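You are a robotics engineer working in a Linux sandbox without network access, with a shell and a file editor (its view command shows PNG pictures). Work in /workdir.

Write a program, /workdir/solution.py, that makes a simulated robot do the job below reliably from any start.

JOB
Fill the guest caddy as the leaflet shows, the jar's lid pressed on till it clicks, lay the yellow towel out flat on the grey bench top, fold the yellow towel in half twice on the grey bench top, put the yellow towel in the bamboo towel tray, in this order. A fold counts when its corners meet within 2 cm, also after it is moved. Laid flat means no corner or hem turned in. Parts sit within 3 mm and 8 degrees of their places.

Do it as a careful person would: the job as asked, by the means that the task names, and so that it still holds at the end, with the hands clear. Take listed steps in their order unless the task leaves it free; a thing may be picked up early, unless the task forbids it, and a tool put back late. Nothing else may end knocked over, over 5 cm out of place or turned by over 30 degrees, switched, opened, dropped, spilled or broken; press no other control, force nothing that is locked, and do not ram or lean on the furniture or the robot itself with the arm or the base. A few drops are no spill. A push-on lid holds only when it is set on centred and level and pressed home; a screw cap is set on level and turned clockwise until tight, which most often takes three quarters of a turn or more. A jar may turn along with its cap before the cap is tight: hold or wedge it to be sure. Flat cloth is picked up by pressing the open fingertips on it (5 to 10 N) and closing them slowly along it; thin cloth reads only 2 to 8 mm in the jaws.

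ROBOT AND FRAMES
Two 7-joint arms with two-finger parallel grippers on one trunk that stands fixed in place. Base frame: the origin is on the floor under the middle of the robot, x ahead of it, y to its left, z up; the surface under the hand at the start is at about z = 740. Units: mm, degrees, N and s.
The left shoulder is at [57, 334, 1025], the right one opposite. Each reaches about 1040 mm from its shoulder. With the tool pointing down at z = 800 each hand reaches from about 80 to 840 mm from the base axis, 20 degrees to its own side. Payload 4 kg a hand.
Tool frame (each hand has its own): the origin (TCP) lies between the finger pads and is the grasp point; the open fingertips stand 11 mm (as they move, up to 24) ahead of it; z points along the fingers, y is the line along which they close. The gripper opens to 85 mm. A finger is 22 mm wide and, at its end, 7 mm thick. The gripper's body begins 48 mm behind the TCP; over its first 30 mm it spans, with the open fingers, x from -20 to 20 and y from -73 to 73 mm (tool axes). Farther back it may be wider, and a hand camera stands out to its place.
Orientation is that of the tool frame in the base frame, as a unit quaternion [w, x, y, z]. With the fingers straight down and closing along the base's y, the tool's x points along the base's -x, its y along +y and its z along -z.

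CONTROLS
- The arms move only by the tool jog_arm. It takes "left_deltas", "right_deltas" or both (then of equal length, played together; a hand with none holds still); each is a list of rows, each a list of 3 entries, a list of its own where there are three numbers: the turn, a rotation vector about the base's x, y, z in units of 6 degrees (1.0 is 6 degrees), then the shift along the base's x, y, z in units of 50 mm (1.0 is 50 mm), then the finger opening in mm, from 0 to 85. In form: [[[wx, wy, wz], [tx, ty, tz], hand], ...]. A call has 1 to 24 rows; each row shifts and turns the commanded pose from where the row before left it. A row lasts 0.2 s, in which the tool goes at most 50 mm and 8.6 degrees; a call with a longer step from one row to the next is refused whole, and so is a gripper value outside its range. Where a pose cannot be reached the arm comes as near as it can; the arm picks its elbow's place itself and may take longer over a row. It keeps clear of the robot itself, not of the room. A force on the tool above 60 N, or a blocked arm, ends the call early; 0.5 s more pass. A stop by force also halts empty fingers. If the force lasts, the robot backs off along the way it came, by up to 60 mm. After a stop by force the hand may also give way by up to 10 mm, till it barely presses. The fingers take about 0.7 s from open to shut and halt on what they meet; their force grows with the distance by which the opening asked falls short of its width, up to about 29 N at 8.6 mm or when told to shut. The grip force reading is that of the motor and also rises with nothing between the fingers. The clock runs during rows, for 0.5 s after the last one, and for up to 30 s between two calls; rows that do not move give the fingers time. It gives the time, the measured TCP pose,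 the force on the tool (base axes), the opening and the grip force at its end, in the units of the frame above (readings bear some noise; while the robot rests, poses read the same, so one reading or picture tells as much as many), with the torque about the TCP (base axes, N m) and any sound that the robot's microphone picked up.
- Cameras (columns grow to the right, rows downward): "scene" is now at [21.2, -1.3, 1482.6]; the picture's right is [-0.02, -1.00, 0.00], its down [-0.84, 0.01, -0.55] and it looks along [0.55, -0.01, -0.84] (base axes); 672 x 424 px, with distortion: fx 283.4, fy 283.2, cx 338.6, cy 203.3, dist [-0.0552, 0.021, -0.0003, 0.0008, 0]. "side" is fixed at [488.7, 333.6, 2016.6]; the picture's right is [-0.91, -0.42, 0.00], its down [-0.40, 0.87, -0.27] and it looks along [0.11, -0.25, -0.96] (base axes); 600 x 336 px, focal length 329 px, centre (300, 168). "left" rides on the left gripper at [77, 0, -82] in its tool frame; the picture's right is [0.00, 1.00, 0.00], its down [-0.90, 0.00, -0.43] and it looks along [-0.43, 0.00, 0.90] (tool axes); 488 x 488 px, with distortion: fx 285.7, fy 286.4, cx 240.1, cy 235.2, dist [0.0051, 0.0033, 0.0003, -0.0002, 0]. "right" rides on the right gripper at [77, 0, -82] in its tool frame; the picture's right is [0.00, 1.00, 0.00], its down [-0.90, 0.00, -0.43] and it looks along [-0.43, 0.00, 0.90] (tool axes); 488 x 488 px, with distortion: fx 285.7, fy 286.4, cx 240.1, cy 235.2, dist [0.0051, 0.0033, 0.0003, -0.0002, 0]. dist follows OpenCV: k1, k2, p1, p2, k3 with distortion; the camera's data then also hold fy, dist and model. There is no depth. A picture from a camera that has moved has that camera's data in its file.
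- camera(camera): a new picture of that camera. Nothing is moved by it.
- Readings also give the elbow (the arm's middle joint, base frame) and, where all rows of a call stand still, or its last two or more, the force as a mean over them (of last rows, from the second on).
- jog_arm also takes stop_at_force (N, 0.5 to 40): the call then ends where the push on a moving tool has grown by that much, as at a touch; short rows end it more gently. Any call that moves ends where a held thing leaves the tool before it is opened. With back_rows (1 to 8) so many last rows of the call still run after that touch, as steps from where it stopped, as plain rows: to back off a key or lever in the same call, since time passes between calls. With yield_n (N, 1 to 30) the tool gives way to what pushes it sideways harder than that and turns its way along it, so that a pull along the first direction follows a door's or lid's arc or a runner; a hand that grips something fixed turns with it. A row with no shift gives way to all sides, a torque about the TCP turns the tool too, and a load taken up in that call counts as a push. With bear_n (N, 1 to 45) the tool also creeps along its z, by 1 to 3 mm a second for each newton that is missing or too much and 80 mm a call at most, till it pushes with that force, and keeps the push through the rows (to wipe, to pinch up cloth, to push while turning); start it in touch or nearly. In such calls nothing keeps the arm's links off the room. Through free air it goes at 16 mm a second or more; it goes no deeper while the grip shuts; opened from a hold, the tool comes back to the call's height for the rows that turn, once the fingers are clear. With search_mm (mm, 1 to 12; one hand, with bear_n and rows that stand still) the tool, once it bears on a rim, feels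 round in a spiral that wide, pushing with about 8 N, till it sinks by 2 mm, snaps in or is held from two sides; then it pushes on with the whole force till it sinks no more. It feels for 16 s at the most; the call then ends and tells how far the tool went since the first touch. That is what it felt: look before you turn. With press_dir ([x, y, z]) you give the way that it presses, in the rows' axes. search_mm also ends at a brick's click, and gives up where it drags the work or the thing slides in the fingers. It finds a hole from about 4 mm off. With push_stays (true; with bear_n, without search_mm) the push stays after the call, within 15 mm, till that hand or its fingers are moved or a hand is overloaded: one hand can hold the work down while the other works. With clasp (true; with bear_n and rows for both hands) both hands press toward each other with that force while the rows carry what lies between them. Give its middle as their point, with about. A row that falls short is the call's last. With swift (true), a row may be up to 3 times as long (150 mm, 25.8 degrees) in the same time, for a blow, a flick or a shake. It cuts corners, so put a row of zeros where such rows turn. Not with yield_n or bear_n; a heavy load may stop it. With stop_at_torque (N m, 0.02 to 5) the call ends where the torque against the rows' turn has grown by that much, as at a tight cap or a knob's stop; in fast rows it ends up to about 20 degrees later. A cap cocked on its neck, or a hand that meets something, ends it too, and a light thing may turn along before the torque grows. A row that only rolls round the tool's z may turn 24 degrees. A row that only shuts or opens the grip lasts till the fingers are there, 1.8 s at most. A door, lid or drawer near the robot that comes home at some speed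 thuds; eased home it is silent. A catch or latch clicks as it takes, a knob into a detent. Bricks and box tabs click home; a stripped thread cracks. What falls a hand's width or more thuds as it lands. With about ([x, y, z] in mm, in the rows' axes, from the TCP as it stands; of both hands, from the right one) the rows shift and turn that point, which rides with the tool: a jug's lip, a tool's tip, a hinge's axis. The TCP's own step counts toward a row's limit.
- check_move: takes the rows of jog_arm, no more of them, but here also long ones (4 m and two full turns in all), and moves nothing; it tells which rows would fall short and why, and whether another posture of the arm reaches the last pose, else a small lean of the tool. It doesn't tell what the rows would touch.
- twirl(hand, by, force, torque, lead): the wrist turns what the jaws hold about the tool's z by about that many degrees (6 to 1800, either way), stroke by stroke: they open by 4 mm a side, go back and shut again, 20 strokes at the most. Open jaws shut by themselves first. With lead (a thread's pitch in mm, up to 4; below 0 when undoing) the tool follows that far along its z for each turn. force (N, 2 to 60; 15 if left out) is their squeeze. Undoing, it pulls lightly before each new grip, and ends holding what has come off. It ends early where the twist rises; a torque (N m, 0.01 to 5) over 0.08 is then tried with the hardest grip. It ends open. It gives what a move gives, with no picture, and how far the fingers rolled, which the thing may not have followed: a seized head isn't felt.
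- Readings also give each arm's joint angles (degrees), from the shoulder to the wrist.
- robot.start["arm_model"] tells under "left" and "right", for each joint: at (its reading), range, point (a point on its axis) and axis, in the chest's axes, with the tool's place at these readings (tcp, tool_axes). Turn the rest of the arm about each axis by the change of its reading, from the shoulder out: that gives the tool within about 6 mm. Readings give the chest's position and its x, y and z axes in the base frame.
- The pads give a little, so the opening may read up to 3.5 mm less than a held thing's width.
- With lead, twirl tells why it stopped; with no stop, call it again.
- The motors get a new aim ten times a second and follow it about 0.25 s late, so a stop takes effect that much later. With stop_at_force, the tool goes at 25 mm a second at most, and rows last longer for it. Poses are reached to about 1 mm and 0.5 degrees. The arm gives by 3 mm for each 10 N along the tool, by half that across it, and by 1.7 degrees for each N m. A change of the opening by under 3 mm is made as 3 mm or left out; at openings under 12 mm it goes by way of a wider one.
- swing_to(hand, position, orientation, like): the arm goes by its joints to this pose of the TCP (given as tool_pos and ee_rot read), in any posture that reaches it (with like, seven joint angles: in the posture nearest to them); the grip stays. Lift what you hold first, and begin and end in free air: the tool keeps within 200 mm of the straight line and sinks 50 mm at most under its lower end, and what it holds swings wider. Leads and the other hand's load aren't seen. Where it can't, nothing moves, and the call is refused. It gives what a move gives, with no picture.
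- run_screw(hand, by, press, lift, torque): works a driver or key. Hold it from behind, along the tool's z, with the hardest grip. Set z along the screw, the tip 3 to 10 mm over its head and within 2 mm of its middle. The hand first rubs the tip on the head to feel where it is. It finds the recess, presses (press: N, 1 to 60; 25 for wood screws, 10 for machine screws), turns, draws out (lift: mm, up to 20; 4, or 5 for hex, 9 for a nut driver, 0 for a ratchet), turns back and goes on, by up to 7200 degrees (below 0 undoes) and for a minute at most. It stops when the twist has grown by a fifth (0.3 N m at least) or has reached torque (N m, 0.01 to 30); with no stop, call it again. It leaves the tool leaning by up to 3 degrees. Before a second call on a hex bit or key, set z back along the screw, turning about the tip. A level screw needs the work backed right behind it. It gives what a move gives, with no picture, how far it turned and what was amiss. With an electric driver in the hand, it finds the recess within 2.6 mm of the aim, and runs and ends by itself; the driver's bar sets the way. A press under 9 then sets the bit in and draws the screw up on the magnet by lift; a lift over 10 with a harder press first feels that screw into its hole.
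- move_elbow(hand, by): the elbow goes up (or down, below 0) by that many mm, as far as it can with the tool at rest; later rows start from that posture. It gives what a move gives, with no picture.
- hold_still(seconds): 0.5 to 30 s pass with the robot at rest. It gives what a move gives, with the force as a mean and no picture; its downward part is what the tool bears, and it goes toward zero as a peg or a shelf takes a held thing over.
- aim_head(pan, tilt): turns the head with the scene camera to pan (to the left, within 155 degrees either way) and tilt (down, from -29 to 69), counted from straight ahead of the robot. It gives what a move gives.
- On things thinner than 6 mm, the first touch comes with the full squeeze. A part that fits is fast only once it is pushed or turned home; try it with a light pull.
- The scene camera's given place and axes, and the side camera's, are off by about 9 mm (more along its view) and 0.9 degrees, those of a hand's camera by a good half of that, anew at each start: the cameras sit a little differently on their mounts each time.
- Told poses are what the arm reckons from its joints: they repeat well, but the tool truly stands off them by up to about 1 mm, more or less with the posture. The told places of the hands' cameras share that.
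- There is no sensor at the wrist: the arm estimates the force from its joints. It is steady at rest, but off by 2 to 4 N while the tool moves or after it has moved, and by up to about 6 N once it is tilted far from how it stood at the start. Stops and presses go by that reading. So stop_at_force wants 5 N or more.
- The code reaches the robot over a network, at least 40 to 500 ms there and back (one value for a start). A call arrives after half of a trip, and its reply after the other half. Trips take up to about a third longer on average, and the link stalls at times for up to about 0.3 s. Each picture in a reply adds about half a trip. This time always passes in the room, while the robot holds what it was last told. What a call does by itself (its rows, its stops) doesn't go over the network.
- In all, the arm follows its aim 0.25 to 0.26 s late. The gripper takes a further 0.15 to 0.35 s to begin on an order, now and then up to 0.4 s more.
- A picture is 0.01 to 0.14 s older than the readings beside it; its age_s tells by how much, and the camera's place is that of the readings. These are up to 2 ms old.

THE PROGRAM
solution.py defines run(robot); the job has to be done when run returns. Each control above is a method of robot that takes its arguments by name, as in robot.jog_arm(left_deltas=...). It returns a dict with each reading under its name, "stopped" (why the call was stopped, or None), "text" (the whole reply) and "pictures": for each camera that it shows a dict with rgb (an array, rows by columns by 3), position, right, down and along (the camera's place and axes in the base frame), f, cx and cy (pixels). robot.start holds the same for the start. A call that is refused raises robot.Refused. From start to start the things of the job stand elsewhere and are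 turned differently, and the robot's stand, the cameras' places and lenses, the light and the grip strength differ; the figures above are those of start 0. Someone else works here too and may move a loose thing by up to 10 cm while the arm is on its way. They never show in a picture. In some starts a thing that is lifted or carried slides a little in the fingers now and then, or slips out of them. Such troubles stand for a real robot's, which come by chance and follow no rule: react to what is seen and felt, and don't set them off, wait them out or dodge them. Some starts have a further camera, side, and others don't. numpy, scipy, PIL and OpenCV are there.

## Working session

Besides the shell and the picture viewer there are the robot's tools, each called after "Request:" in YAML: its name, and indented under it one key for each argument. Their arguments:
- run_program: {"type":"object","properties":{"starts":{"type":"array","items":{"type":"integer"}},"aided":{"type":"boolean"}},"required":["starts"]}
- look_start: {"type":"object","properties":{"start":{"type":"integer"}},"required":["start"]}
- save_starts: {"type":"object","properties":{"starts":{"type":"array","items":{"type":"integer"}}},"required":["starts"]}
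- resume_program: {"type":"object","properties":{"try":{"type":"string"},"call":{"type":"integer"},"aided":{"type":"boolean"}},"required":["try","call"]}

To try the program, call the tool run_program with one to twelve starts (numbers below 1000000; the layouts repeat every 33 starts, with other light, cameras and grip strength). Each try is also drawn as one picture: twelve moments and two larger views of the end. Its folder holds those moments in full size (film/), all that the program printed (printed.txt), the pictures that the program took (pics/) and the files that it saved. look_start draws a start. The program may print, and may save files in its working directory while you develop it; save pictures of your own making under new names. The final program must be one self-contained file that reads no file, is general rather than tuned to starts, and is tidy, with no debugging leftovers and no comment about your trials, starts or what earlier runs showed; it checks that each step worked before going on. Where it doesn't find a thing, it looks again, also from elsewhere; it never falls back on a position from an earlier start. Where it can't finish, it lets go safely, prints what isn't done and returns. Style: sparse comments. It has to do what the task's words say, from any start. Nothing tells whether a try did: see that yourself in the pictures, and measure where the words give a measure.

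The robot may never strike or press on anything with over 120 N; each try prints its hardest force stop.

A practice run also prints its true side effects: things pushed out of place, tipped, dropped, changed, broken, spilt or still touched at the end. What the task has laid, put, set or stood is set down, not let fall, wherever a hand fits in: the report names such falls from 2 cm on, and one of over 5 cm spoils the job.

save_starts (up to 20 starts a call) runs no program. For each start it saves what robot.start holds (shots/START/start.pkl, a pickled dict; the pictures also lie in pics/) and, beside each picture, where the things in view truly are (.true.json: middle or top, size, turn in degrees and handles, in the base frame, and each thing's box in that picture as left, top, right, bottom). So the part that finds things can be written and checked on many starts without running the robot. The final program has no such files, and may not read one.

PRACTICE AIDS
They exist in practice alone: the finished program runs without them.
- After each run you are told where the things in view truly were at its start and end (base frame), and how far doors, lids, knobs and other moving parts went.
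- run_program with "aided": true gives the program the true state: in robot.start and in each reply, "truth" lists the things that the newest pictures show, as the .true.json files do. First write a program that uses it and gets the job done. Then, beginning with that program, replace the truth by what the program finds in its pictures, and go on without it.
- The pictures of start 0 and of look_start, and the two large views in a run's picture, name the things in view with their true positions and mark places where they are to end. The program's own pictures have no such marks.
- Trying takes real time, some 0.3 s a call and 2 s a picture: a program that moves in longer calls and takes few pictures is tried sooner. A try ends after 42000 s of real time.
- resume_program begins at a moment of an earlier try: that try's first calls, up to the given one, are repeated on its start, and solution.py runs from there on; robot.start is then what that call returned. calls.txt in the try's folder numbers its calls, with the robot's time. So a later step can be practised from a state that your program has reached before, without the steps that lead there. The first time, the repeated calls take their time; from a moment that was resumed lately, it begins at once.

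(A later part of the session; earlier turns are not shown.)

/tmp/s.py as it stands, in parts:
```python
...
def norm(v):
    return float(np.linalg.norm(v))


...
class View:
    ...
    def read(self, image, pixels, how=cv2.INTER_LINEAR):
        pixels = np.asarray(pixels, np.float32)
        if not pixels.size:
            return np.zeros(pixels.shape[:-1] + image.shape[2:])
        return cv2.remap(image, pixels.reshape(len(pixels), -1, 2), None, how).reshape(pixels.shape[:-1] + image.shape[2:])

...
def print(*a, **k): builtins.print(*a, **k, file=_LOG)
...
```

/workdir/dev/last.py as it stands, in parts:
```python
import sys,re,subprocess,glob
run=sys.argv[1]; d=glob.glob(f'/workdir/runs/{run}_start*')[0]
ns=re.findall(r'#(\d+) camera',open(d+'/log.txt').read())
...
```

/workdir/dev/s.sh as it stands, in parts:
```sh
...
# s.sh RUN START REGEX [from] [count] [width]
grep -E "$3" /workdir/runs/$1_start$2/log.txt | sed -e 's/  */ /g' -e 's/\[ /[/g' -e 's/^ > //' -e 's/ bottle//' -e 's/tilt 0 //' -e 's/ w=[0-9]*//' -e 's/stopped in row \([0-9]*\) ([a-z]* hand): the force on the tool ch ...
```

Request:
run_program:
  starts: [132,133,134,135,137,144,148,149,156,164,139,162]
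  aided: true

```text
start 132: the program ran to its end; ended at 349 s after 137 calls; force stops 0; side effects: none; picture: runs/049_start132/film.png
truly, at the start (base frame, mm): walnut guest caddy middle [597.0, 142.0, 753.0], turned -128.0 degrees; green shampoo bottle middle [738.0, 417.0, 786.0], turned -87.0 degrees; yellow conditioner bottle middle [733.0, 507.0, 786.0], turned -87.0 degrees; blue shower gel bottle middle [740.0, 372.0, 786.0], turned -87.0 degrees; pink body milk bottle middle [735.0, 462.0, 786.0], turned -87.0 degrees; cotton pad jar middle [667.0, 501.0, 769.0], turned -173.0 degrees; white tumbler middle [669.0, 388.0, 785.0], turned -87.0 degrees; guest soap dish middle [532.0, 464.0, 754.0], turned -87.0 degrees; lavender soap bar middle [597.0, 475.0, 758.0], turned -87.0 degrees; wooden jar lid middle [599.0, 385.0, 754.0], turned -87.0 degrees; yellow towel middle [638.0, -74.0, 762.0], its own corners [[625.0, 11.0, 743.0], [557.0, -100.0, 752.0], [550.0, -215.0, 747.0], [670.0, 14.0, 776.0]], 25% lying open; grey bench top top [600.0, -10.0, 740.0], turned -90.0 degrees; bamboo towel tray top [630.0, -450.0, 746.0], turned -90.0 degrees; cream toiletries tray middle [632.0, 432.0, 746.0], turned -87.0 degrees; guest caddy leaflet middle [891.0, 176.0, 873.0], turned -90.0 degrees
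truly, at the end (base frame, mm): walnut guest caddy middle [597.0, 142.0, 753.0], turned -128.0 degrees; green shampoo bottle middle [738.0, 417.0, 786.0], turned -87.0 degrees; yellow conditioner bottle middle [733.0, 507.0, 786.0], turned -87.0 degrees; blue shower gel bottle middle [740.0, 372.0, 786.0], turned -87.0 degrees; pink body milk bottle middle [735.0, 462.0, 786.0], turned -87.0 degrees; cotton pad jar middle [667.0, 501.0, 769.0], turned -173.0 degrees; white tumbler middle [669.0, 388.0, 785.0], turned -87.0 degrees; guest soap dish middle [532.0, 464.0, 754.0], turned -87.0 degrees; lavender soap bar middle [597.0, 475.0, 758.0], turned -87.0 degrees; wooden jar lid middle [599.0, 385.0, 754.0], turned -87.0 degrees; yellow towel middle [637.0, -445.0, 758.0], its own corners [[540.0, -377.0, 749.0], [552.0, -379.0, 767.0], [555.0, -361.0, 761.0], [542.0, -370.0, 755.0]], 27% lying open; grey bench top top [600.0, -10.0, 740.0], turned -90.0 degrees; bamboo towel tray top [630.0, -450.0, 746.0], turned -90.0 degrees; bamboo towel tray middle [630.0, -450.0, 754.0], turned -90.0 degrees; cream toiletries tray middle [632.0, 432.0, 746.0], turned -87.0 degrees

start 133: the program ran to its end; ended at 353 s after 133 calls; force stops 0; side effects: none; picture: runs/049_start133/film.png
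truly, at the start (base frame, mm): walnut guest caddy middle [639.0, 139.0, 753.0], turned 8.0 degrees; green shampoo bottle middle [730.0, 423.0, 786.0], turned -87.0 degrees; yellow conditioner bottle middle [725.0, 513.0, 786.0], turned -87.0 degrees; blue shower gel bottle middle [732.0, 378.0, 786.0], turned -87.0 degrees; pink body milk bottle middle [727.0, 468.0, 786.0], turned -87.0 degrees; cotton pad jar middle [656.0, 489.0, 769.0], turned -87.0 degrees; white tumbler middle [661.0, 394.0, 785.0], turned -87.0 degrees; guest soap dish middle [524.0, 470.0, 754.0], turned -87.0 degrees; lavender soap bar middle [589.0, 481.0, 758.0], turned -87.0 degrees; wooden jar lid middle [591.0, 391.0, 754.0], turned -87.0 degrees; yellow towel middle [624.0, -106.0, 762.0], its own corners [[634.0, 0.0, 743.0], [542.0, -96.0, 749.0], [490.0, -200.0, 747.0], [690.0, -43.0, 762.0]], 26% lying open; grey bench top top [600.0, -10.0, 740.0], turned -90.0 degrees; bamboo towel tray top [630.0, -450.0, 746.0], turned -90.0 degrees; cream toiletries tray middle [624.0, 437.0, 746.0], turned -87.0 degrees; guest caddy leaflet middle [892.0, 220.0, 873.0], turned -90.0 degrees
truly, at the end (base frame, mm): walnut guest caddy middle [639.0, 139.0, 753.0], turned 8.0 degrees; green shampoo bottle middle [730.0, 423.0, 786.0], turned -87.0 degrees; yellow conditioner bottle middle [725.0, 513.0, 786.0], turned -87.0 degrees; blue shower gel bottle middle [732.0, 378.0, 786.0], turned -87.0 degrees; pink body milk bottle middle [727.0, 468.0, 786.0], turned -87.0 degrees; cotton pad jar middle [656.0, 489.0, 769.0], turned -87.0 degrees; white tumbler middle [661.0, 394.0, 785.0], turned -87.0 degrees; guest soap dish middle [524.0, 470.0, 754.0], turned -87.0 degrees; lavender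 soap bar middle [589.0, 481.0, 758.0], turned -87.0 degrees; wooden jar lid middle [591.0, 391.0, 754.0], turned -87.0 degrees; yellow towel middle [634.0, -451.0, 758.0], its own corners [[535.0, -383.0, 749.0], [533.0, -406.0, 770.0], [543.0, -376.0, 763.0], [533.0, -386.0, 756.0]], 27% lying open; grey bench top top [600.0, -10.0, 740.0], turned -90.0 degrees; bamboo towel tray top [630.0, -450.0, 746.0], turned -90.0 degrees; bamboo towel tray middle [630.0, -450.0, 754.0], turned -90.0 degrees; cream toiletries tray middle [624.0, 437.0, 746.0], turned -87.0 degrees

start 134: the program ran to its end; ended at 371 s after 130 calls; force stops 0; side effects: none; picture: runs/049_start134/film.png
truly, at the start (base frame, mm): walnut guest caddy middle [603.0, 138.0, 753.0], turned -1.0 degrees; green shampoo bottle middle [726.0, 401.0, 786.0], turned -94.0 degrees; yellow conditioner bottle middle [732.0, 491.0, 786.0], turned -94.0 degrees; blue shower gel bottle middle [723.0, 357.0, 786.0], turned -94.0 degrees; pink body milk bottle middle [729.0, 446.0, 786.0], turned -94.0 degrees; cotton pad jar middle [661.0, 476.0, 769.0], turned -94.0 degrees; white tumbler middle [655.0, 381.0, 785.0], turned -94.0 degrees; guest soap dish middle [528.0, 473.0, 754.0], turned -94.0 degrees; lavender soap bar middle [594.0, 475.0, 758.0], turned -94.0 degrees; wooden jar lid middle [585.0, 386.0, 754.0], turned -94.0 degrees; yellow towel middle [726.0, -122.0, 761.0], its own corners [[673.0, -24.0, 748.0], [654.0, -162.0, 756.0], [656.0, -275.0, 746.0], [750.0, -48.0, 758.0]], 26% lying open; grey bench top top [600.0, -10.0, 740.0], turned -90.0 degrees; bamboo towel tray top [630.0, -450.0, 746.0], turned -90.0 degrees; cream toiletries tray middle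 [623.0, 428.0, 746.0], turned -94.0 degrees; guest caddy leaflet middle [888.0, 202.0, 873.0], turned -90.0 degrees; bamboo towel tray middle [630.0, -450.0, 754.0], turned -90.0 degrees
truly, at the end (base frame, mm): walnut guest caddy middle [603.0, 138.0, 753.0], turned -1.0 degrees; green shampoo bottle middle [726.0, 401.0, 786.0], turned -94.0 degrees; yellow conditioner bottle middle [732.0, 491.0, 786.0], turned -94.0 degrees; blue shower gel bottle middle [723.0, 357.0, 786.0], turned -94.0 degrees; pink body milk bottle middle [729.0, 446.0, 786.0], turned -94.0 degrees; cotton pad jar middle [661.0, 476.0, 769.0], turned -94.0 degrees; white tumbler middle [655.0, 381.0, 785.0], turned -94.0 degrees; guest soap dish middle [528.0, 473.0, 754.0], turned -94.0 degrees; lavender soap bar middle [594.0, 475.0, 758.0], turned -94.0 degrees; wooden jar lid middle [585.0, 386.0, 754.0], turned -94.0 degrees; yellow towel middle [630.0, -447.0, 757.0], its own corners [[538.0, -374.0, 749.0], [532.0, -400.0, 776.0], [539.0, -369.0, 762.0], [539.0, -373.0, 755.0]], 26% lying open; grey bench top top [600.0, -10.0, 740.0], turned -90.0 degrees; bamboo towel tray top [630.0, -450.0, 746.0], turned -90.0 degrees; bamboo towel tray middle [630.0, -450.0, 754.0], turned -90.0 degrees; cream toiletries tray middle [623.0, 428.0, 746.0], turned -94.0 degrees

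start 135: the program ran to its end; ended at 452 s after 156 calls; force stops 0; side effects: guest towel is still touched; picture: runs/049_start135/film.png
truly, at the start (base frame, mm): walnut guest caddy middle [503.0, 121.0, 753.0], turned -66.0 degrees; green shampoo bottle middle [734.0, 358.0, 786.0], turned -88.0 degrees; yellow conditioner bottle middle [731.0, 448.0, 786.0], turned -88.0 degrees; blue shower gel bottle middle [735.0, 313.0, 786.0], turned -88.0 degrees; pink body milk bottle middle [732.0, 403.0, 786.0], turned -88.0 degrees; cotton pad jar middle [673.0, 402.0, 769.0], turned -17.0 degrees; white tumbler middle [665.0, 331.0, 785.0], turned -88.0 degrees; guest soap dish middle [529.0, 410.0, 754.0], turned -88.0 degrees; lavender soap bar middle [595.0, 419.0, 758.0], turned -88.0 degrees; wooden jar lid middle [595.0, 329.0, 754.0], turned -88.0 degrees; yellow towel middle [712.0, -177.0, 762.0], its own corners [[684.0, -70.0, 744.0], [633.0, -192.0, 748.0], [611.0, -315.0, 744.0], [739.0, -98.0, 785.0]], 26% lying open; grey bench top top [600.0, -60.0, 740.0], turned -90.0 degrees; bamboo towel tray top [630.0, -500.0, 746.0], turned -90.0 degrees; cream toiletries tray middle [628.0, 375.0, 746.0], turned -88.0 degrees; guest caddy leaflet middle [888.0, 131.0, 873.0], turned -89.0 degrees
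truly, at the end (base frame, mm): walnut guest caddy middle [503.0, 121.0, 753.0], turned -66.0 degrees; green shampoo bottle middle [734.0, 358.0, 786.0], turned -88.0 degrees; yellow conditioner bottle middle [731.0, 448.0, 786.0], turned -88.0 degrees; blue shower gel bottle middle [735.0, 313.0, 786.0], turned -88.0 degrees; pink body milk bottle middle [732.0, 403.0, 786.0], turned -88.0 degrees; cotton pad jar middle [673.0, 402.0, 769.0], turned -17.0 degrees; white tumbler middle [665.0, 331.0, 785.0], turned -88.0 degrees; guest soap dish middle [529.0, 410.0, 754.0], turned -88.0 degrees; lavender soap bar middle [595.0, 419.0, 758.0], turned -88.0 degrees; wooden jar lid middle [595.0, 329.0, 754.0], turned -88.0 degrees; yellow towel middle [488.0, -210.0, 967.0], its own corners [[491.0, -281.0, 822.0], [478.0, -416.0, 1032.0], [494.0, -131.0, 835.0], [465.0, -4.0, 1035.0]], 24% lying open; grey bench top top [600.0, -60.0, 740.0], turned -90.0 degrees; bamboo towel tray top [630.0, -500.0, 746.0], turned -90.0 degrees; bamboo towel tray middle [630.0, -500.0, 754.0], turned -90.0 degrees
^^^^
  File "solution.py", line 2081, in _logged
    if r.get('time_s', 0) > CAP: raise RuntimeError('time cap')
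                                 ^^^^^^^^^^^^^^^^^^^^^^^^^^^^^^
RuntimeError: time cap

start 137: the program ran to its end; ended at 409 s after 138 calls; force stops 0; side effects: none; picture: runs/049_start137/film.png
truly, at the start (base frame, mm): walnut guest caddy middle [529.0, 145.0, 753.0], turned -112.0 degrees; green shampoo bottle middle [725.0, 400.0, 786.0], turned -90.0 degrees; yellow conditioner bottle middle [725.0, 490.0, 786.0], turned -90.0 degrees; blue shower gel bottle middle [725.0, 355.0, 786.0], turned -90.0 degrees; pink body milk bottle middle [725.0, 445.0, 786.0], turned -90.0 degrees; cotton pad jar middle [669.0, 443.0, 769.0], turned 75.0 degrees; white tumbler middle [655.0, 375.0, 785.0], turned -90.0 degrees; guest soap dish middle [522.0, 458.0, 754.0], turned -90.0 degrees; lavender soap bar middle [588.0, 465.0, 758.0], turned -90.0 degrees; wooden jar lid middle [585.0, 375.0, 754.0], turned -90.0 degrees; yellow towel middle [615.0, -117.0, 763.0], its own corners [[594.0, 1.0, 743.0], [533.0, -116.0, 754.0], [491.0, -220.0, 746.0], [659.0, -27.0, 766.0]], 26% lying open; grey bench top top [600.0, -10.0, 740.0], turned -90.0 degrees; bamboo towel tray top [630.0, -450.0, 746.0], turned -90.0 degrees; cream toiletries tray middle [620.0, 420.0, 746.0], turned -90.0 degrees; bamboo towel tray middle [630.0, -450.0, 754.0], turned -90.0 degrees
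truly, at the end (base frame, mm): walnut guest caddy middle [529.0, 145.0, 753.0], turned -112.0 degrees; green shampoo bottle middle [725.0, 400.0, 786.0], turned -90.0 degrees; yellow conditioner bottle middle [725.0, 490.0, 786.0], turned -90.0 degrees; blue shower gel bottle middle [725.0, 355.0, 786.0], turned -90.0 degrees; pink body milk bottle middle [725.0, 445.0, 786.0], turned -90.0 degrees; cotton pad jar middle [669.0, 443.0, 769.0], turned 75.0 degrees; white tumbler middle [655.0, 375.0, 785.0], turned -90.0 degrees; guest soap dish middle [522.0, 458.0, 754.0], turned -90.0 degrees; lavender soap bar middle [588.0, 465.0, 758.0], turned -90.0 degrees; wooden jar lid middle [585.0, 375.0, 754.0], turned -90.0 degrees; yellow towel middle [630.0, -433.0, 758.0], its own corners [[536.0, -362.0, 749.0], [533.0, -383.0, 771.0], [536.0, -356.0, 764.0], [537.0, -358.0, 757.0]], 27% lying open; grey bench top top [600.0, -10.0, 740.0], turned -90.0 degrees; bamboo towel tray top [630.0, -450.0, 746.0], turned -90.0 degrees; bamboo towel tray middle [630.0, -450.0, 754.0], turned -90.0 degrees; cream toiletries tray middle [620.0, 420.0, 746.0], turned -90.0 degrees

start 144: the program ran to its end; ended at 390 s after 133 calls; force stops 0; side effects: none; picture: runs/049_start144/film.png
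truly, at the start (base frame, mm): walnut guest caddy middle [607.0, 97.0, 753.0], turned -125.0 degrees; green shampoo bottle middle [727.0, 360.0, 786.0], turned -88.0 degrees; yellow conditioner bottle middle [724.0, 450.0, 786.0], turned -88.0 degrees; blue shower gel bottle middle [729.0, 315.0, 786.0], turned -88.0 degrees; pink body milk bottle middle [725.0, 405.0, 786.0], turned -88.0 degrees; cotton pad jar middle [654.0, 427.0, 769.0], turned -88.0 degrees; white tumbler middle [658.0, 332.0, 785.0], turned -88.0 degrees; guest soap dish middle [522.0, 410.0, 754.0], turned -88.0 degrees; lavender soap bar middle [588.0, 420.0, 758.0], turned -88.0 degrees; wooden jar lid middle [588.0, 330.0, 754.0], turned -88.0 degrees; yellow towel middle [692.0, -171.0, 763.0], its own corners [[646.0, -72.0, 744.0], [621.0, -200.0, 746.0], [619.0, -315.0, 746.0], [708.0, -84.0, 789.0]], 25% lying open; grey bench top top [600.0, -60.0, 740.0], turned -90.0 degrees; bamboo towel tray top [630.0, -500.0, 746.0], turned -90.0 degrees; cream toiletries tray middle [621.0, 376.0, 746.0], turned -88.0 degrees; bamboo towel tray middle [630.0, -500.0, 754.0], turned -90.0 degrees; guest caddy leaflet middle [888.0, 132.0, 873.0], turned -93.0 degrees
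truly, at the end (base frame, mm): walnut guest caddy middle [607.0, 97.0, 753.0], turned -125.0 degrees; green shampoo bottle middle [727.0, 360.0, 786.0], turned -88.0 degrees; yellow conditioner bottle middle [724.0, 450.0, 786.0], turned -88.0 degrees; blue shower gel bottle middle [729.0, 315.0, 786.0], turned -88.0 degrees; pink body milk bottle middle [725.0, 405.0, 786.0], turned -88.0 degrees; cotton pad jar middle [654.0, 427.0, 769.0], turned -88.0 degrees; white tumbler middle [658.0, 332.0, 785.0], turned -88.0 degrees; guest soap dish middle [522.0, 410.0, 754.0], turned -88.0 degrees; lavender soap bar middle [588.0, 420.0, 758.0], turned -88.0 degrees; wooden jar lid middle [588.0, 330.0, 754.0], turned -88.0 degrees; yellow towel middle [642.0, -497.0, 759.0], its own corners [[550.0, -425.0, 749.0], [549.0, -441.0, 767.0], [553.0, -414.0, 762.0], [548.0, -422.0, 757.0]], 27% lying open; grey bench top top [600.0, -60.0, 740.0], turned -90.0 degrees; bamboo towel tray top [630.0, -500.0, 746.0], turned -90.0 degrees; bamboo towel tray middle [630.0, -500.0, 754.0], turned -90.0 degrees; cream toiletries tray middle [621.0, 376.0, 746.0], turned -88.0 degrees

start 148: the program ran to its end; ended at 358 s after 133 calls; force stops 0; side effects: none; picture: runs/049_start148/film.png
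truly, at the start (base frame, mm): walnut guest caddy middle [661.0, 36.0, 753.0], turned -7.0 degrees; green shampoo bottle middle [775.0, 300.0, 786.0], turned -90.0 degrees; yellow conditioner bottle middle [775.0, 390.0, 786.0], turned -90.0 degrees; blue shower gel bottle middle [775.0, 255.0, 786.0], turned -90.0 degrees; pink body milk bottle middle [775.0, 345.0, 786.0], turned -90.0 degrees; cotton pad jar middle [705.0, 370.0, 769.0], turned -90.0 degrees; white tumbler middle [705.0, 275.0, 785.0], turned -90.0 degrees; guest soap dish middle [572.0, 358.0, 754.0], turned -90.0 degrees; lavender soap bar middle [638.0, 365.0, 758.0], turned -90.0 degrees; wooden jar lid middle [635.0, 275.0, 754.0], turned -90.0 degrees; yellow towel middle [690.0, -209.0, 761.0], its own corners [[676.0, -97.0, 746.0], [591.0, -193.0, 759.0], [571.0, -324.0, 746.0], [766.0, -149.0, 763.0]], 26% lying open; grey bench top top [650.0, -110.0, 740.0], turned -90.0 degrees; bamboo towel tray top [680.0, -550.0, 746.0], turned -90.0 degrees; cream toiletries tray middle [670.0, 320.0, 746.0], turned -90.0 degrees; bamboo towel tray middle [680.0, -550.0, 754.0], turned -90.0 degrees
truly, at the end (base frame, mm): walnut guest caddy middle [661.0, 36.0, 753.0], turned -7.0 degrees; green shampoo bottle middle [775.0, 300.0, 786.0], turned -90.0 degrees; yellow conditioner bottle middle [775.0, 390.0, 786.0], turned -90.0 degrees; blue shower gel bottle middle [775.0, 255.0, 786.0], turned -90.0 degrees; pink body milk bottle middle [775.0, 345.0, 786.0], turned -90.0 degrees; cotton pad jar middle [705.0, 370.0, 769.0], turned -90.0 degrees; white tumbler middle [705.0, 275.0, 785.0], turned -90.0 degrees; guest soap dish middle [572.0, 358.0, 754.0], turned -90.0 degrees;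 lavender soap bar middle [638.0, 365.0, 758.0], turned -90.0 degrees; wooden jar lid middle [635.0, 275.0, 754.0], turned -90.0 degrees; yellow towel middle [690.0, -554.0, 758.0], its own corners [[592.0, -487.0, 749.0], [597.0, -498.0, 766.0], [605.0, -472.0, 764.0], [588.0, -483.0, 754.0]], 27% lying open; grey bench top top [650.0, -110.0, 740.0], turned -90.0 degrees; bamboo towel tray top [680.0, -550.0, 746.0], turned -90.0 degrees; bamboo towel tray middle [680.0, -550.0, 754.0], turned -90.0 degrees; cream toiletries tray middle [670.0, 320.0, 746.0], turned -90.0 degrees

start 149: the program ran to its end; ended at 377 s after 127 calls; force stops 0; side effects: none; picture: runs/049_start149/film.png
truly, at the start (base frame, mm): walnut guest caddy middle [551.0, 49.0, 753.0], turned 47.0 degrees; green shampoo bottle middle [725.0, 300.0, 786.0], turned -90.0 degrees; yellow conditioner bottle middle [725.0, 390.0, 786.0], turned -90.0 degrees; blue shower gel bottle middle [725.0, 255.0, 786.0], turned -90.0 degrees; pink body milk bottle middle [725.0, 345.0, 786.0], turned -90.0 degrees; cotton pad jar middle [653.0, 348.0, 769.0], turned 110.0 degrees; white tumbler middle [655.0, 275.0, 785.0], turned -90.0 degrees; guest soap dish middle [522.0, 358.0, 754.0], turned -90.0 degrees; lavender soap bar middle [588.0, 365.0, 758.0], turned -90.0 degrees; wooden jar lid middle [585.0, 275.0, 754.0], turned -90.0 degrees; yellow towel middle [618.0, -215.0, 763.0], its own corners [[589.0, -106.0, 745.0], [543.0, -225.0, 748.0], [525.0, -352.0, 748.0], [639.0, -129.0, 785.0]], 25% lying open; grey bench top top [600.0, -110.0, 740.0], turned -90.0 degrees; bamboo towel tray top [630.0, -550.0, 746.0], turned -90.0 degrees; cream toiletries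 tray middle [620.0, 320.0, 746.0], turned -90.0 degrees; guest caddy leaflet middle [886.0, 88.0, 873.0], turned -87.0 degrees; bamboo towel tray middle [630.0, -550.0, 754.0], turned -90.0 degrees
truly, at the end (base frame, mm): walnut guest caddy middle [551.0, 49.0, 753.0], turned 47.0 degrees; green shampoo bottle middle [725.0, 300.0, 786.0], turned -90.0 degrees; yellow conditioner bottle middle [725.0, 390.0, 786.0], turned -90.0 degrees; blue shower gel bottle middle [725.0, 255.0, 786.0], turned -90.0 degrees; pink body milk bottle middle [725.0, 345.0, 786.0], turned -90.0 degrees; cotton pad jar middle [653.0, 348.0, 769.0], turned 110.0 degrees; white tumbler middle [655.0, 275.0, 785.0], turned -90.0 degrees; guest soap dish middle [522.0, 358.0, 754.0], turned -90.0 degrees; lavender soap bar middle [588.0, 365.0, 758.0], turned -90.0 degrees; wooden jar lid middle [585.0, 275.0, 754.0], turned -90.0 degrees; yellow towel middle [638.0, -553.0, 757.0], its own corners [[546.0, -479.0, 749.0], [537.0, -508.0, 768.0], [546.0, -477.0, 763.0], [550.0, -476.0, 754.0]], 27% lying open; grey bench top top [600.0, -110.0, 740.0], turned -90.0 degrees; bamboo towel tray top [630.0, -550.0, 746.0], turned -90.0 degrees; bamboo towel tray middle [630.0, -550.0, 754.0], turned -90.0 degrees; cream toiletries tray middle [620.0, 320.0, 746.0], turned -90.0 degrees

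start 156: the program ran to its end; ended at 451 s after 153 calls; force stops 0; side effects: none; picture: runs/049_start156/film.png
truly, at the start (base frame, mm): walnut guest caddy middle [612.0, 196.0, 753.0], turned 156.0 degrees; green shampoo bottle middle [722.0, 460.0, 786.0], turned -94.0 degrees; yellow conditioner bottle middle [729.0, 549.0, 786.0], turned -94.0 degrees; blue shower gel bottle middle [719.0, 415.0, 786.0], turned -94.0 degrees; pink body milk bottle middle [725.0, 504.0, 786.0], turned -94.0 degrees; cotton pad jar middle [657.0, 534.0, 769.0], turned -94.0 degrees; white tumbler middle [651.0, 439.0, 785.0], turned -94.0 degrees; guest soap dish middle [524.0, 531.0, 754.0], turned -94.0 degrees; lavender soap bar middle [590.0, 534.0, 758.0], turned -94.0 degrees; wooden jar lid middle [581.0, 444.0, 754.0], turned -94.0 degrees; yellow towel middle [595.0, -55.0, 762.0], its own corners [[536.0, 37.0, 745.0], [525.0, -99.0, 756.0], [544.0, -215.0, 744.0], [601.0, 28.0, 771.0]], 26% lying open; grey bench top top [600.0, 40.0, 740.0], turned -90.0 degrees; bamboo towel tray top [630.0, -400.0, 746.0], turned -90.0 degrees; cream toiletries tray middle [619.0, 487.0, 746.0], turned -94.0 degrees; bamboo towel tray middle [630.0, -400.0, 754.0], turned -90.0 degrees
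truly, at the end (base frame, mm): walnut guest caddy middle [612.0, 196.0, 753.0], turned 156.0 degrees; green shampoo bottle middle [722.0, 460.0, 786.0], turned -94.0 degrees; yellow conditioner bottle middle [729.0, 549.0, 786.0], turned -94.0 degrees; blue shower gel bottle middle [719.0, 415.0, 786.0], turned -94.0 degrees; pink body milk bottle middle [725.0, 504.0, 786.0], turned -94.0 degrees; cotton pad jar middle [657.0, 534.0, 769.0], turned -94.0 degrees; white tumbler middle [651.0, 439.0, 785.0], turned -94.0 degrees; guest soap dish middle [524.0, 531.0, 754.0], turned -94.0 degrees; lavender soap bar middle [590.0, 534.0, 758.0], turned -94.0 degrees; wooden jar lid middle [581.0, 444.0, 754.0], turned -94.0 degrees; yellow towel middle [464.0, -84.0, 752.0], its own corners [[453.0, 42.0, 747.0], [429.0, 21.0, 754.0], [436.0, 16.0, 763.0], [420.0, 28.0, 743.0]], 30% lying open; grey bench top top [600.0, 40.0, 740.0], turned -90.0 degrees; bamboo towel tray top [630.0, -400.0, 746.0], turned -90.0 degrees; cream toiletries tray middle [619.0, 487.0, 746.0], turned -94.0 degrees; bamboo towel tray middle [630.0, -400.0, 754.0], turned -90.0 degrees
^^^^
  File "solution.py", line 2081, in _logged
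    if r.get('time_s', 0) > CAP: raise RuntimeError('time cap')
                                 ^^^^^^^^^^^^^^^^^^^^^^^^^^^^^^
RuntimeError: time cap

start 164: the program ran to its end; ended at 404 s after 138 calls; force stops 0; side effects: towel tray was pushed out of place; picture: runs/049_start164/film.png
truly, at the start (base frame, mm): walnut guest caddy middle [568.0, 220.0, 753.0], turned 15.0 degrees; green shampoo bottle middle [722.0, 507.0, 786.0], turned -92.0 degrees; yellow conditioner bottle middle [725.0, 597.0, 786.0], turned -92.0 degrees; blue shower gel bottle middle [721.0, 462.0, 786.0], turned -92.0 degrees; pink body milk bottle middle [724.0, 552.0, 786.0], turned -92.0 degrees; cotton pad jar middle [654.0, 579.0, 769.0], turned -92.0 degrees; white tumbler middle [652.0, 484.0, 785.0], turned -92.0 degrees; guest soap dish middle [521.0, 571.0, 754.0], turned -92.0 degrees; lavender soap bar middle [587.0, 576.0, 758.0], turned -92.0 degrees; wooden jar lid middle [582.0, 486.0, 754.0], turned -92.0 degrees; yellow towel middle [644.0, 2.0, 763.0], its own corners [[642.0, 108.0, 743.0], [565.0, 6.0, 752.0], [513.0, -101.0, 745.0], [714.0, 50.0, 767.0]], 25% lying open; grey bench top top [600.0, 90.0, 740.0], turned -90.0 degrees; bamboo towel tray top [630.0, -350.0, 746.0], turned -90.0 degrees; cream toiletries tray middle [618.0, 530.0, 746.0], turned -92.0 degrees; bamboo towel tray middle [630.0, -350.0, 754.0], turned -90.0 degrees; guest caddy leaflet middle [892.0, 293.0, 873.0], turned -88.0 degrees
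truly, at the end (base frame, mm): walnut guest caddy middle [568.0, 220.0, 753.0], turned 15.0 degrees; green shampoo bottle middle [722.0, 507.0, 786.0], turned -92.0 degrees; yellow conditioner bottle middle [725.0, 597.0, 786.0], turned -92.0 degrees; blue shower gel bottle middle [721.0, 462.0, 786.0], turned -92.0 degrees; pink body milk bottle middle [724.0, 552.0, 786.0], turned -92.0 degrees; cotton pad jar middle [654.0, 579.0, 769.0], turned -92.0 degrees; white tumbler middle [652.0, 484.0, 785.0], turned -92.0 degrees; guest soap dish middle [521.0, 571.0, 754.0], turned -92.0 degrees; lavender soap bar middle [587.0, 576.0, 758.0], turned -92.0 degrees; wooden jar lid middle [582.0, 486.0, 754.0], turned -92.0 degrees; yellow towel middle [590.0, -355.0, 763.0], its own corners [[454.0, -356.0, 777.0], [561.0, -283.0, 761.0], [549.0, -264.0, 749.0], [456.0, -358.0, 787.0]], 29% lying open; grey bench top top [600.0, 90.0, 740.0], turned -90.0 degrees; bamboo towel tray top [578.0, -349.0, 746.0], turned -91.0 degrees; bamboo towel tray middle [578.0, -349.0, 754.0], turned -91.0 degrees; cream toiletries tray middle [618.0, 530.0, 746.0], turned -92.0 degrees
                ~~~~~~~~~~~~~~~~~~~~~~~~~~~~~~~^^
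  File "solution.py", line 2035, in finish
    raise Trouble("the towel is not all in the tray")
<run_path>.Trouble: the towel is not all in the tray

start 139: the program ran to its end; ended at 677 s after 347 calls; force stops 0; side effects: none; picture: runs/049_start139/film.png
truly, at the start (base frame, mm): walnut guest caddy middle [608.0, 111.0, 753.0], turned -171.0 degrees; green shampoo bottle middle [742.0, 424.0, 786.0], turned -90.0 degrees; yellow conditioner bottle middle [742.0, 514.0, 786.0], turned -90.0 degrees; blue shower gel bottle middle [741.0, 379.0, 786.0], turned -90.0 degrees; pink body milk bottle middle [742.0, 469.0, 786.0], turned -90.0 degrees; cotton pad jar middle [672.0, 495.0, 769.0], turned -90.0 degrees; white tumbler middle [671.0, 400.0, 785.0], turned -90.0 degrees; guest soap dish middle [539.0, 484.0, 754.0], turned -90.0 degrees; lavender soap bar middle [605.0, 490.0, 758.0], turned -90.0 degrees; wooden jar lid middle [601.0, 400.0, 754.0], turned -90.0 degrees; yellow towel middle [739.0, -125.0, 763.0], its own corners [[710.0, -19.0, 752.0], [660.0, -134.0, 752.0], [640.0, -254.0, 747.0], [772.0, -46.0, 780.0]], 26% lying open; grey bench top top [600.0, -10.0, 740.0], turned -90.0 degrees; bamboo towel tray top [630.0, -450.0, 746.0], turned -90.0 degrees; cream toiletries tray middle [637.0, 445.0, 746.0], turned -90.0 degrees
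truly, at the end (base frame, mm): walnut guest caddy middle [608.0, 107.0, 753.0], turned -172.0 degrees; green shampoo bottle middle [678.0, 46.0, 788.0], turned -16.0 degrees; yellow conditioner bottle middle [638.0, 41.0, 788.0], turned -176.0 degrees; blue shower gel bottle middle [598.0, 35.0, 788.0], turned -114.0 degrees; pink body milk bottle middle [558.0, 28.0, 788.0], turned -98.0 degrees; cotton pad jar middle [649.0, 104.0, 771.0], turned -56.0 degrees; white tumbler middle [570.0, 93.0, 787.0], turned -74.0 degrees; guest soap dish middle [601.0, 166.0, 756.0], turned -172.0 degrees; lavender soap bar middle [601.0, 166.0, 765.0], turned -172.0 degrees; wooden jar lid middle [649.0, 104.0, 796.0], turned -107.0 degrees; yellow towel middle [739.0, -125.0, 763.0], its own corners [[710.0, -19.0, 752.0], [660.0, -134.0, 752.0], [640.0, -254.0, 747.0], [772.0, -46.0, 780.0]], 26% lying open; grey bench top top [600.0, -10.0, 740.0], turned -90.0 degrees; bamboo towel tray top [630.0, -450.0, 746.0], turned -90.0 degrees; guest caddy leaflet middle [890.0, 190.0, 873.0], turned -90.0 degrees; bamboo towel tray middle [630.0, -450.0, 754.0], turned -90.0 degrees; cream toiletries tray middle [637.0, 445.0, 746.0], turned -90.0 degrees

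start 162: the program ran to its end; ended at 467 s after 248 calls; force stops 0; side effects: none; picture: runs/049_start162/film.png
truly, at the start (base frame, mm): walnut guest caddy middle [524.0, 247.0, 753.0], turned -49.0 degrees; green shampoo bottle middle [725.0, 500.0, 786.0], turned -90.0 degrees; yellow conditioner bottle middle [725.0, 590.0, 786.0], turned -90.0 degrees; blue shower gel bottle middle [725.0, 455.0, 786.0], turned -90.0 degrees; pink body milk bottle middle [725.0, 545.0, 786.0], turned -90.0 degrees; cotton pad jar middle [658.0, 582.0, 769.0], turned -144.0 degrees; white tumbler middle [655.0, 475.0, 785.0], turned -90.0 degrees; guest soap dish middle [522.0, 558.0, 754.0], turned -90.0 degrees; lavender soap bar middle [588.0, 565.0, 758.0], turned -90.0 degrees; wooden jar lid middle [585.0, 475.0, 754.0], turned -90.0 degrees; yellow towel middle [623.0, -9.0, 761.0], its own corners [[597.0, 97.0, 745.0], [530.0, -27.0, 782.0], [521.0, -131.0, 745.0], [658.0, 84.0, 759.0]], 26% lying open; grey bench top top [600.0, 90.0, 740.0], turned -90.0 degrees; bamboo towel tray top [630.0, -350.0, 746.0], turned -90.0 degrees; cream toiletries tray middle [620.0, 520.0, 746.0], turned -90.0 degrees
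truly, at the end (base frame, mm): walnut guest caddy middle [524.0, 247.0, 753.0], turned -49.0 degrees; green shampoo bottle middle [537.0, 338.0, 788.0], turned -78.0 degrees; yellow conditioner bottle middle [564.0, 308.0, 788.0], turned -50.0 degrees; blue shower gel bottle middle [589.0, 277.0, 788.0], turned 89.0 degrees; pink body milk bottle middle [616.0, 249.0, 788.0], turned -32.0 degrees; cotton pad jar middle [504.0, 282.0, 771.0], turned -132.0 degrees; white tumbler middle [557.0, 223.0, 787.0], turned -94.0 degrees; guest soap dish middle [478.0, 208.0, 756.0], turned -48.0 degrees; lavender soap bar middle [479.0, 208.0, 765.0], turned -49.0 degrees; wooden jar lid middle [504.0, 282.0, 796.0], turned -79.0 degrees; yellow towel middle [623.0, -9.0, 761.0], its own corners [[597.0, 97.0, 745.0], [530.0, -27.0, 782.0], [521.0, -131.0, 745.0], [658.0, 84.0, 759.0]], 26% lying open; grey bench top top [600.0, 90.0, 740.0], turned -90.0 degrees; bamboo towel tray top [630.0, -350.0, 746.0], turned -90.0 degrees; cream toiletries tray middle [620.0, 520.0, 746.0], turned -90.0 degrees; guest caddy leaflet middle [885.0, 322.0, 873.0], turned -87.0 degrees; bamboo towel tray middle [630.0, -350.0, 754.0], turned -90.0 degrees
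```

```bash
cd /workdir; cat > dev/folds.py <<'E'
# folds.py RUN... : offsets of the leaves after each fold (x ahead, y left, in the halved towel's frame)
import sys,glob,re,numpy as np
for run in sys.argv[1:]:
  for d in sorted(glob.glob(f'/workdir/runs/{run}_start*')):
    log=open(d+'/log.txt').read(); out=[d.split('start')[-1]]
    S={m[1]:(float(m[2]),int(m[3]),np.array(eval(m[4]),float)) for m in re.finditer(r'SCORE (\w+) t ([\d.]+) .*spread (\d+) .*?(\[\[.*\]\])',log)}
    Q={m[1]:(np.array(eval(m[2]),float),m[3]) for m in re.finditer(r'> (fold1|fold2|slid) (\[\[.*?\]\]) \[(.*?)\]',log)}
    out.append('T%d B%d'%(log.count('> Trouble'),log.count('> blunt')))
    if 'flat' in S:
        c=S['flat'][2]; s=np.linalg.norm(c-np.roll(c,1,0),axis=1); out.append('t%.0f %s'%(S['flat'][0],'/'.join('%.0f'%v for v in sorted(s))))
    if 'fold1' in S:
        c=S['fold1'][2]; q=Q['fold1'][0]; ac=q[1]-q[2]; ac/=np.linalg.norm(ac); ah=np.array([ac[1],-ac[0]]); P=np.c_[(c[:,:2]-q[2])@ah,(c[:,:2]-q[2])@ac,c[:,2]]
        o=np.argsort(P[:,1]); R=o[:2][np.argsort(P[o[:2],2])]; L=o[2:][np.argsort(P[o[2:],2])]
        out.append('F1 L%+3.0f%+3.0f R%+3.0f%+3.0f w%.0f [%s]'%(*(P[L[1]]-P[L[0]])[:2],*(P[R[1]]-P[R[0]])[:2],np.linalg.norm(q[1]-q[2]),re.sub(r'\. *',' ',Q['fold1'][1]).strip()))
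        if 'fold2' in S:
            c=S['fold2'][2]; P=np.c_[(c[:,:2]-q[2])@ah,(c[:,:2]-q[2])@ac]; P-=P[L[0]]
            out.append('F2 '+' '.join('%+3.0f%+3.0f'%tuple(P[i]) for i in (L[1],R[1],R[0]))+' sp%d [%s]'%(S['fold2'][1],re.sub(r'\. *',' ',Q['fold2'][1]).strip()))
    out+=['%s%d'%(k[0],S[k][1]) for k in ('slid','tray') if k in S]
    if len(out)>2: print(*out,sep='|')
E
python3 dev/folds.py 047 049
```

```text
67|T1 B0|t337 295/299/397/397|F1 L+18 +2 R +1 -5 w301 [202 301 197 296]|F2 +18 +3  -2 +2  +1-29 sp37 [203 162 193 148]|s38|t34
69|T2 B0|t335 293/298/396/398|F1 L+31 +8 R -1-12 w300 [212 300 200 295]|F2 +30 +9  +9+10 +11-30 sp44 [203 152 199 140]|s48|t47
71|T2 B0|t370 294/298/397/398|F1 L -9 +6 R -6 +5 w302 [201 301 200 300]|F2 -10 +5  -8 +9  -2 -3 sp13 [209 150 202 146]|s14|t16
80|T0 B0|t194 295/298/397/398|F1 L-17 -1 R +2 -4 w300 [202 300 198 297]|F2 -17 -1 -16 -0 -13-32 sp35 [207 162 193 138]|s35|t31
82|T1 B0|t282 294/295/395/397|F1 L+15 +5 R +3 -6 w302 [202 302 196 297]|F2 +16 +7  +2+15  +2-11 sp26 [208 163 198 138]|s27|t29
83|T0 B0|t319 292/295/395/395|F1 L-14 +5 R -6 +6 w301 [202 301 201 299]|F2 -14 +6  -6 +9  -7 -6 sp15 [212 155 193 141]|s15|t16
87|T0 B0|t204 295/297/395/398|F1 L -9 -5 R +3 -5 w299 [201 299 196 297]|F2 -10 -6 -10 -3 -13-39 sp41 [202 166 198 143]|s41|t38
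90|T0 B0|t265 289/299/392/396|F1 L-12 +3 R +1 -1 w296 [66 296 168 319]|F2 -12 +3 -25-47 -14-100 sp103 [200 126 205 124]|s106|t110
94|T0 B0|t204 292/295/395/397|F1 L-12 -4 R +5 -5 w300 [200 299 197 296]|F2 -13 -3  -6+10 -11-25 sp36 [196 166 197 148]|s37|t38
96|T1 B0|t349 290/298/391/393|F1 L-11 +1 R +4 -1 w300 [202 300 196 298]|F2 -11 +1  +0 +9  -3-19 sp28 [210 153 191 132]|s29|t27
132|T0 B0|t200 295/298/397/399|F1 L -6 +6 R -7 +4 w300 [201 301 201 300]|F2  -7 +5  +2+13  +9 -3 sp18 [205 159 192 134]|s18|t22
133|T0 B0|t207 295/296/394/397|F1 L-17 -5 R +3 -9 w301 [202 301 194 296]|F2 -17 -7 -15 -1 -19-30 sp35 [201 164 196 145]|s36|t32
134|T0 B0|t223 294/298/397/398|F1 L+15 +1 R +3 -6 w300 [200 300 197 299]|F2 +15 +1  -0 +2  +2-29 sp33 [203 161 193 142]|s33|t32
137|T0 B0|t229 296/297/394/398|F1 L -5 +3 R -6 +2 w302 [201 302 203 299]|F2  -5 +3  -4 +5  +8-19 sp26 [208 160 201 132]|s26|t27
144|T0 B0|t231 294/296/397/398|F1 L-11 +1 R -2 -4 w301 [202 301 199 301]|F2 -12 -0 -16 +3  -8-24 sp28 [207 162 196 144]|s29|t27
148|T0 B0|t214 296/299/398/399|F1 L-15 +3 R -0 -1 w301 [201 302 200 297]|F2 -16 +3  -3+11  -8-14 sp26 [215 152 193 129]|s25|t27
149|T0 B0|t211 297/297/396/398|F1 L-13 +2 R +5 -2 w302 [202 302 197 299]|F2 -13 +1 -19 -1 -16-32 sp35 [207 162 195 143]|s36|t35
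156|T1 B0|t331 292/298/396/398|F1 L+17+31 R-11+30 w327 [185 327 188 303]|F2 +17+31 +11 +0 +20 +0 sp36 [183 177 202 161]
164|T0 B0|t230 295/298/395/397|F1 L-20 +3 R-11 -2 w300 [203 301 201 300]|F2 -20 +3  +7 +8 +14-14 sp38 [203 142 204 158]|s38|t132
```

```bash
cd /workdir; ls runs | tr '\n' ' ' | sed 's/_start/:/g' | cut -c1-1500; echo; grep -n "^def \|^    def " dev/xl.py | cut -c1-170; for i in 19 20 21 22 23 25; do echo "-- x$i"; cat dev/x$i.py | cut -c1-200; done; for d in runs/03[4-9]* runs/04[0-6]*; do echo -n "${d#runs/} "; grep SCORE $d/log.txt | sed -e 's/SCORE //' -e 's/ open.*spread/ sp/' -e 's/, /,/g' | cut -c1-120 | tr '\n' ';' | cut -c1-330; echo; done
```

```text
003:0 004:0 005:0 006:0 007:0 007:1 007:2 008:0 008:1 008:10 008:11 008:2 008:3 008:4 008:5 008:6 008:7 008:8 008:9 009:11 010:11 011:11 012:11 013:11 014:11 015:11 016:11 017:33 017:34 017:35 017:36 017:37 017:38 017:39 017:40 017:41 017:42 017:49 017:63 018:11 019:11 020:11 021:11 022:11 023:11 024:11 025:11 026:11 027:11 028:11 029:11 030:11 031:11 032:12 032:13 032:14 032:16 032:17 032:2 032:20 032:24 032:25 032:30 032:31 032:32 033:11 034:11 035:11 036:11 037:11 038:11 039:11 040:11 041:11 042:11 043:11 044:11 045:11 046:11 047:67 047:69 047:71 047:78 047:80 047:82 047:83 047:87 047:90 047:94 047:96 047:98 048:102 048:106 048:111 048:115 048:116 048:118 048:120 048:123 048:127 048:129 048:131 048:99 049:132 049:133 049:134 049:135 049:137 049:139 049:144 049:148 049:149 049:156 049:162 049:164 

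4:def corners(): return np.array([[336,-300],[330,-321],[324,-321],[327,-329.]]) if MOCK else np.array(TRUTH['yellow towel']['own_corners'],float)[:,:2]
5:def score(tag):
8:def setup(robot):
13:def slide(w,hand,a,b,along,turned=0,thick=22,opening=60):
19:def fold1(w,c,tilt=30):
23:    def at(st): return lambda hold:[Spot(w.at(55+a,hold.hand.side*half),h,0,t) for a,h,t in st]
33:def fold2(w,l,r,depth,T=50,back=64,shut=0):
38:    def at(st): return lambda hold:[Spot(goals[hold.hand]+a*u,tops[hold.hand]+h,along,t*tilt[hold.hand]) for a,h,t in st]
39:    def path(hold):
47:def profile(w,p,hand=None):
51:def fold2b(w,l,r,depth,part=5/9,tilt=0,low=24,start=-295,insets=(17,165)):
55:    def at(st): return lambda hold:[Spot(hold.pinch.p-apex+base+a*u,h,along,t) for a,h,t in st]
65:def brush(w,r,u,insets,stations):
67:    def at(st): return lambda hold:[Spot(r+insets[hold.hand]*v-a*u,h,along) for a,h in st]
73:def fold2c(w,l,r,depth,top=(80,178),far=24):
78:    def at(st,side=0): return lambda hold:[Spot(goal[0]+(insets[hold.hand]+side)*v-a*u,h+more[hold.hand],along) for a,h in st]
92:def fold2d(w,l,r,depth,far=30,T1=25,T2=45,shut=15,off=25,hang=True):
97:    def at(st,side=0): return lambda hold:[Spot(goal[0]+(insets[hold.hand]+side)*v-a*u,h+more[hold.hand],along,t*k[hold.hand]) for a,h,t in st]
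109:def fold1s(w,c,tilt=30,psi=15):
113:    def at(st): return lambda hold:[Spot(w.at(55+a,hold.hand.side*half),h,0,t) for a,h,t in st]
123:def fold2e(w,l,r,depth,far=30,T=50,opening=78):
129:    def at(st,side=0): return lambda hold:[Spot(goal[0]+(insets[hold.hand]+side)*v-a*u,h+more[hold.hand],along,t*k[hold.hand]) for a,h,t in st]
139:def fold1t(w,c,psi=15):
143:    def at(st): return lambda hold:[Spot(w.at(65+a,hold.hand.side*half),h,0,t) for a,h,t in st]
149:def fold2f(w,l,r,depth,far=30,T=50,opening=78,back=62):
154:    def at(st,side=0): return lambda hold:[Spot(goal[0]+(insets[hold.hand]+side)*v-a*u,h+more[hold.hand],along,t*k[hold.hand]) for a,h,t in st]
164:def transfer(w,yy=-450):
-- x19
@guarded
def run(robot):
    rig,w,L,R=setup(robot)
    L.park()
    r=vec(332,-316)
    brush(w,r,-y,{R:15,L:170},[(106,29),(84,27),(64,42),(46,48),(24,38),(4,28),(-4,70)])
    rig.picture('right'); score('brushed')
    R.park(); profile(w,vec(330,-250))
-- x20
@guarded
def run(robot):
    rig,w,L,R=setup(robot)
    L.park()
    fold2c(w,vec(333,-25),vec(330,-321),198,far=45)
-- x21
@guarded
def run(robot):
    rig,w,L,R=setup(robot)
    L.park()
    def pose(x_,y_,h,yaw=0): return Pose(vec(x_,y_,740+h+24),facing(yaw))
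    # closed fingers, camera toward the robot
    R.travel(pose(350,-115,80),[pose(350,-115,3),pose(350,-200,3)],grip=0); R.move(pose(350,-115,3),step=20); rig.picture('right')
    for y_ in (-150,-160,-170,-180):
        R.move(pose(350,y_,3),step=6); rig.picture('right')
    R.move(pose(350,-140,3),step=8); rig.picture('right'); score('pushed')
    # the left hand as a stop at the crease, the right one pushes the edge
    R.move(pose(350,-140,90)); d=corners(); e=d[:,1].min(); e1=d[1,1]
    R.travel(pose(345,e-30,90),[pose(345,e-30,2)])
    L.travel(pose(352,e1+165,90,180),[pose(352,e1+165,3,180)],grip=0)
    rig.move({R:[pose(345,e-30,2)],L:[pose(352,e1+165,3,180)]},step=20); rig.picture('right')
    L.move(pose(352,e1+147,3,180),step=6); rig.picture('right')
    for k in (-10,-2,6):
        R.move(pose(345,e1+k-8,2),step=5); rig.picture('right')
    rig.move({R:[pose(345,e-30,2)],L:[pose(352,e1+175,3,180)]},step=6); rig.picture('right'); score('squeezed')
-- x22
@guarded
def run(robot):
    rig,w,L,R=setup(robot)
    L.park()
    fold2d(w,vec(333,-25),vec(330,-321),198,shut=0,T1=30,T2=50)
-- x23
@guarded
def run(robot):
    rig,w,L,R=setup(robot)
    fold1s(w,np.array([[685,-21],[687,-315],[289,-322],[288,-27.]])); rig.picture('right'); score('fold1')
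    d=corners() if not MOCK else np.array([[333,-25],[333,-320]])[[0,1,1,0]]
    if max(norm(d[0]-d[3]),norm(d[1]-d[2]))>22: return
    L.park()
    u=unit(d[1]-d[0]); l=(d[0]+d[3])/2; l=l+u*min((d[0]-l)@u,(d[3]-l)@u)
    fold2e(w,l,(d[1]+d[2])/2,198)
-- x25
@guarded
def run(robot):
    rig,w,L,R=setup(robot)
    fold1t(w,np.array([[685,-21],[687,-315],[289,-322],[288,-27.]])); rig.picture('right'); score('fold1')
    d=corners() if not MOCK else np.array([[333,-25],[333,-320]])[[0,1,1,0]]
    if max(norm(d[0]-d[3]),norm(d[1]-d[2]))>22: return
    L.park()
    u=unit(d[1]-d[0]); l=(d[0]+d[3])/2; l=l+u*min((d[0]-l)@u,(d[3]-l)@u)
    fold2f(w,l,(d[1]+d[2])/2,198); L.park()
    transfer(w)
034_start11 slid sp 18 [[271,-495,756],[270,-495,751],[273,-490,743],[272,-477,760]];

035_start11 slid sp 18 [[261,-527,757],[260,-528,751],[262,-522,743],[263,-510,760]];tray sp 19 [[551,-526,757],[550,-527,751],[552,-521,743],[551,-508,760]];

036_start11 slid sp 18 [[260,-520,756],[259,-521,751],[261,-515,743],[262,-503,760]];tray sp 22 [[550,-528,763],[551,-528,757],[547,-522,749],[544,-507,765]];

037_start11 fold1 sp 300 [[335,-22,743],[332,-321,745],[327,-322,752],[332,-27,761]];fold2 sp 87 [[332,-230,767],[334,-316,745],[328,-317,751],[331,-232,777]];

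038_start11 fold2 sp 69 [[343,-242,743],[330,-212,760],[325,-216,766],[351,-173,743]];

039_start11 brushed sp 18 [[323,-312,762],[333,-317,743],[328,-317,749],[324,-330,743]];

040_start11 fold2 sp 31 [[336,-289,770],[330,-311,743],[324,-311,749],[327,-319,756]];

041_start11 pushed sp 32 [[341,-302,770],[336,-324,743],[331,-325,749],[334,-333,756]];squeezed sp 29 [[341,-301,774],[337,-324,743],[331,-325,748],[334,-329,754]];

042_start11 fold2 sp 22 [[361,-288,763],[354,-296,743],[351,-308,749],[358,-309,755]];

043_start11 fold2 sp 22 [[341,-287,767],[338,-297,744],[332,-307,750],[337,-308,758]];

044_start11 fold1 sp 312 [[375,-19,743],[372,-317,743],[359,-331,745],[359,-33,745]];fold2 sp 22 [[393,-312,769],[391,-316,743],[381,-331,746],[378,-323,758]];

045_start11 T65 hang top-bottom [-34.0,-16.0,10.0] [-7.0,-8.0,8.0];T65 top-bottom [-22.0,-10.0,0.0] [-21.0,-9.0,-4.0];T65 drag hang top-bottom [-20.0,-10.0,8.0] [-1.0,-8.0,9.0];T65 drag top-bottom [-2.0,-10.0,12.0] [2.0,-9.0,6.0];T65 vertical hang top-bottom [-17.0,-10.0,8.0] [-3.0,-7.0,7.0];T65 vertical top-bottom [-9.0,-8.0,0.0] [-8.0,-8.

046_start11 fold1 sp 307 [[314,-21,743],[308,-319,744],[304,-328,751],[312,-33,761]];
```

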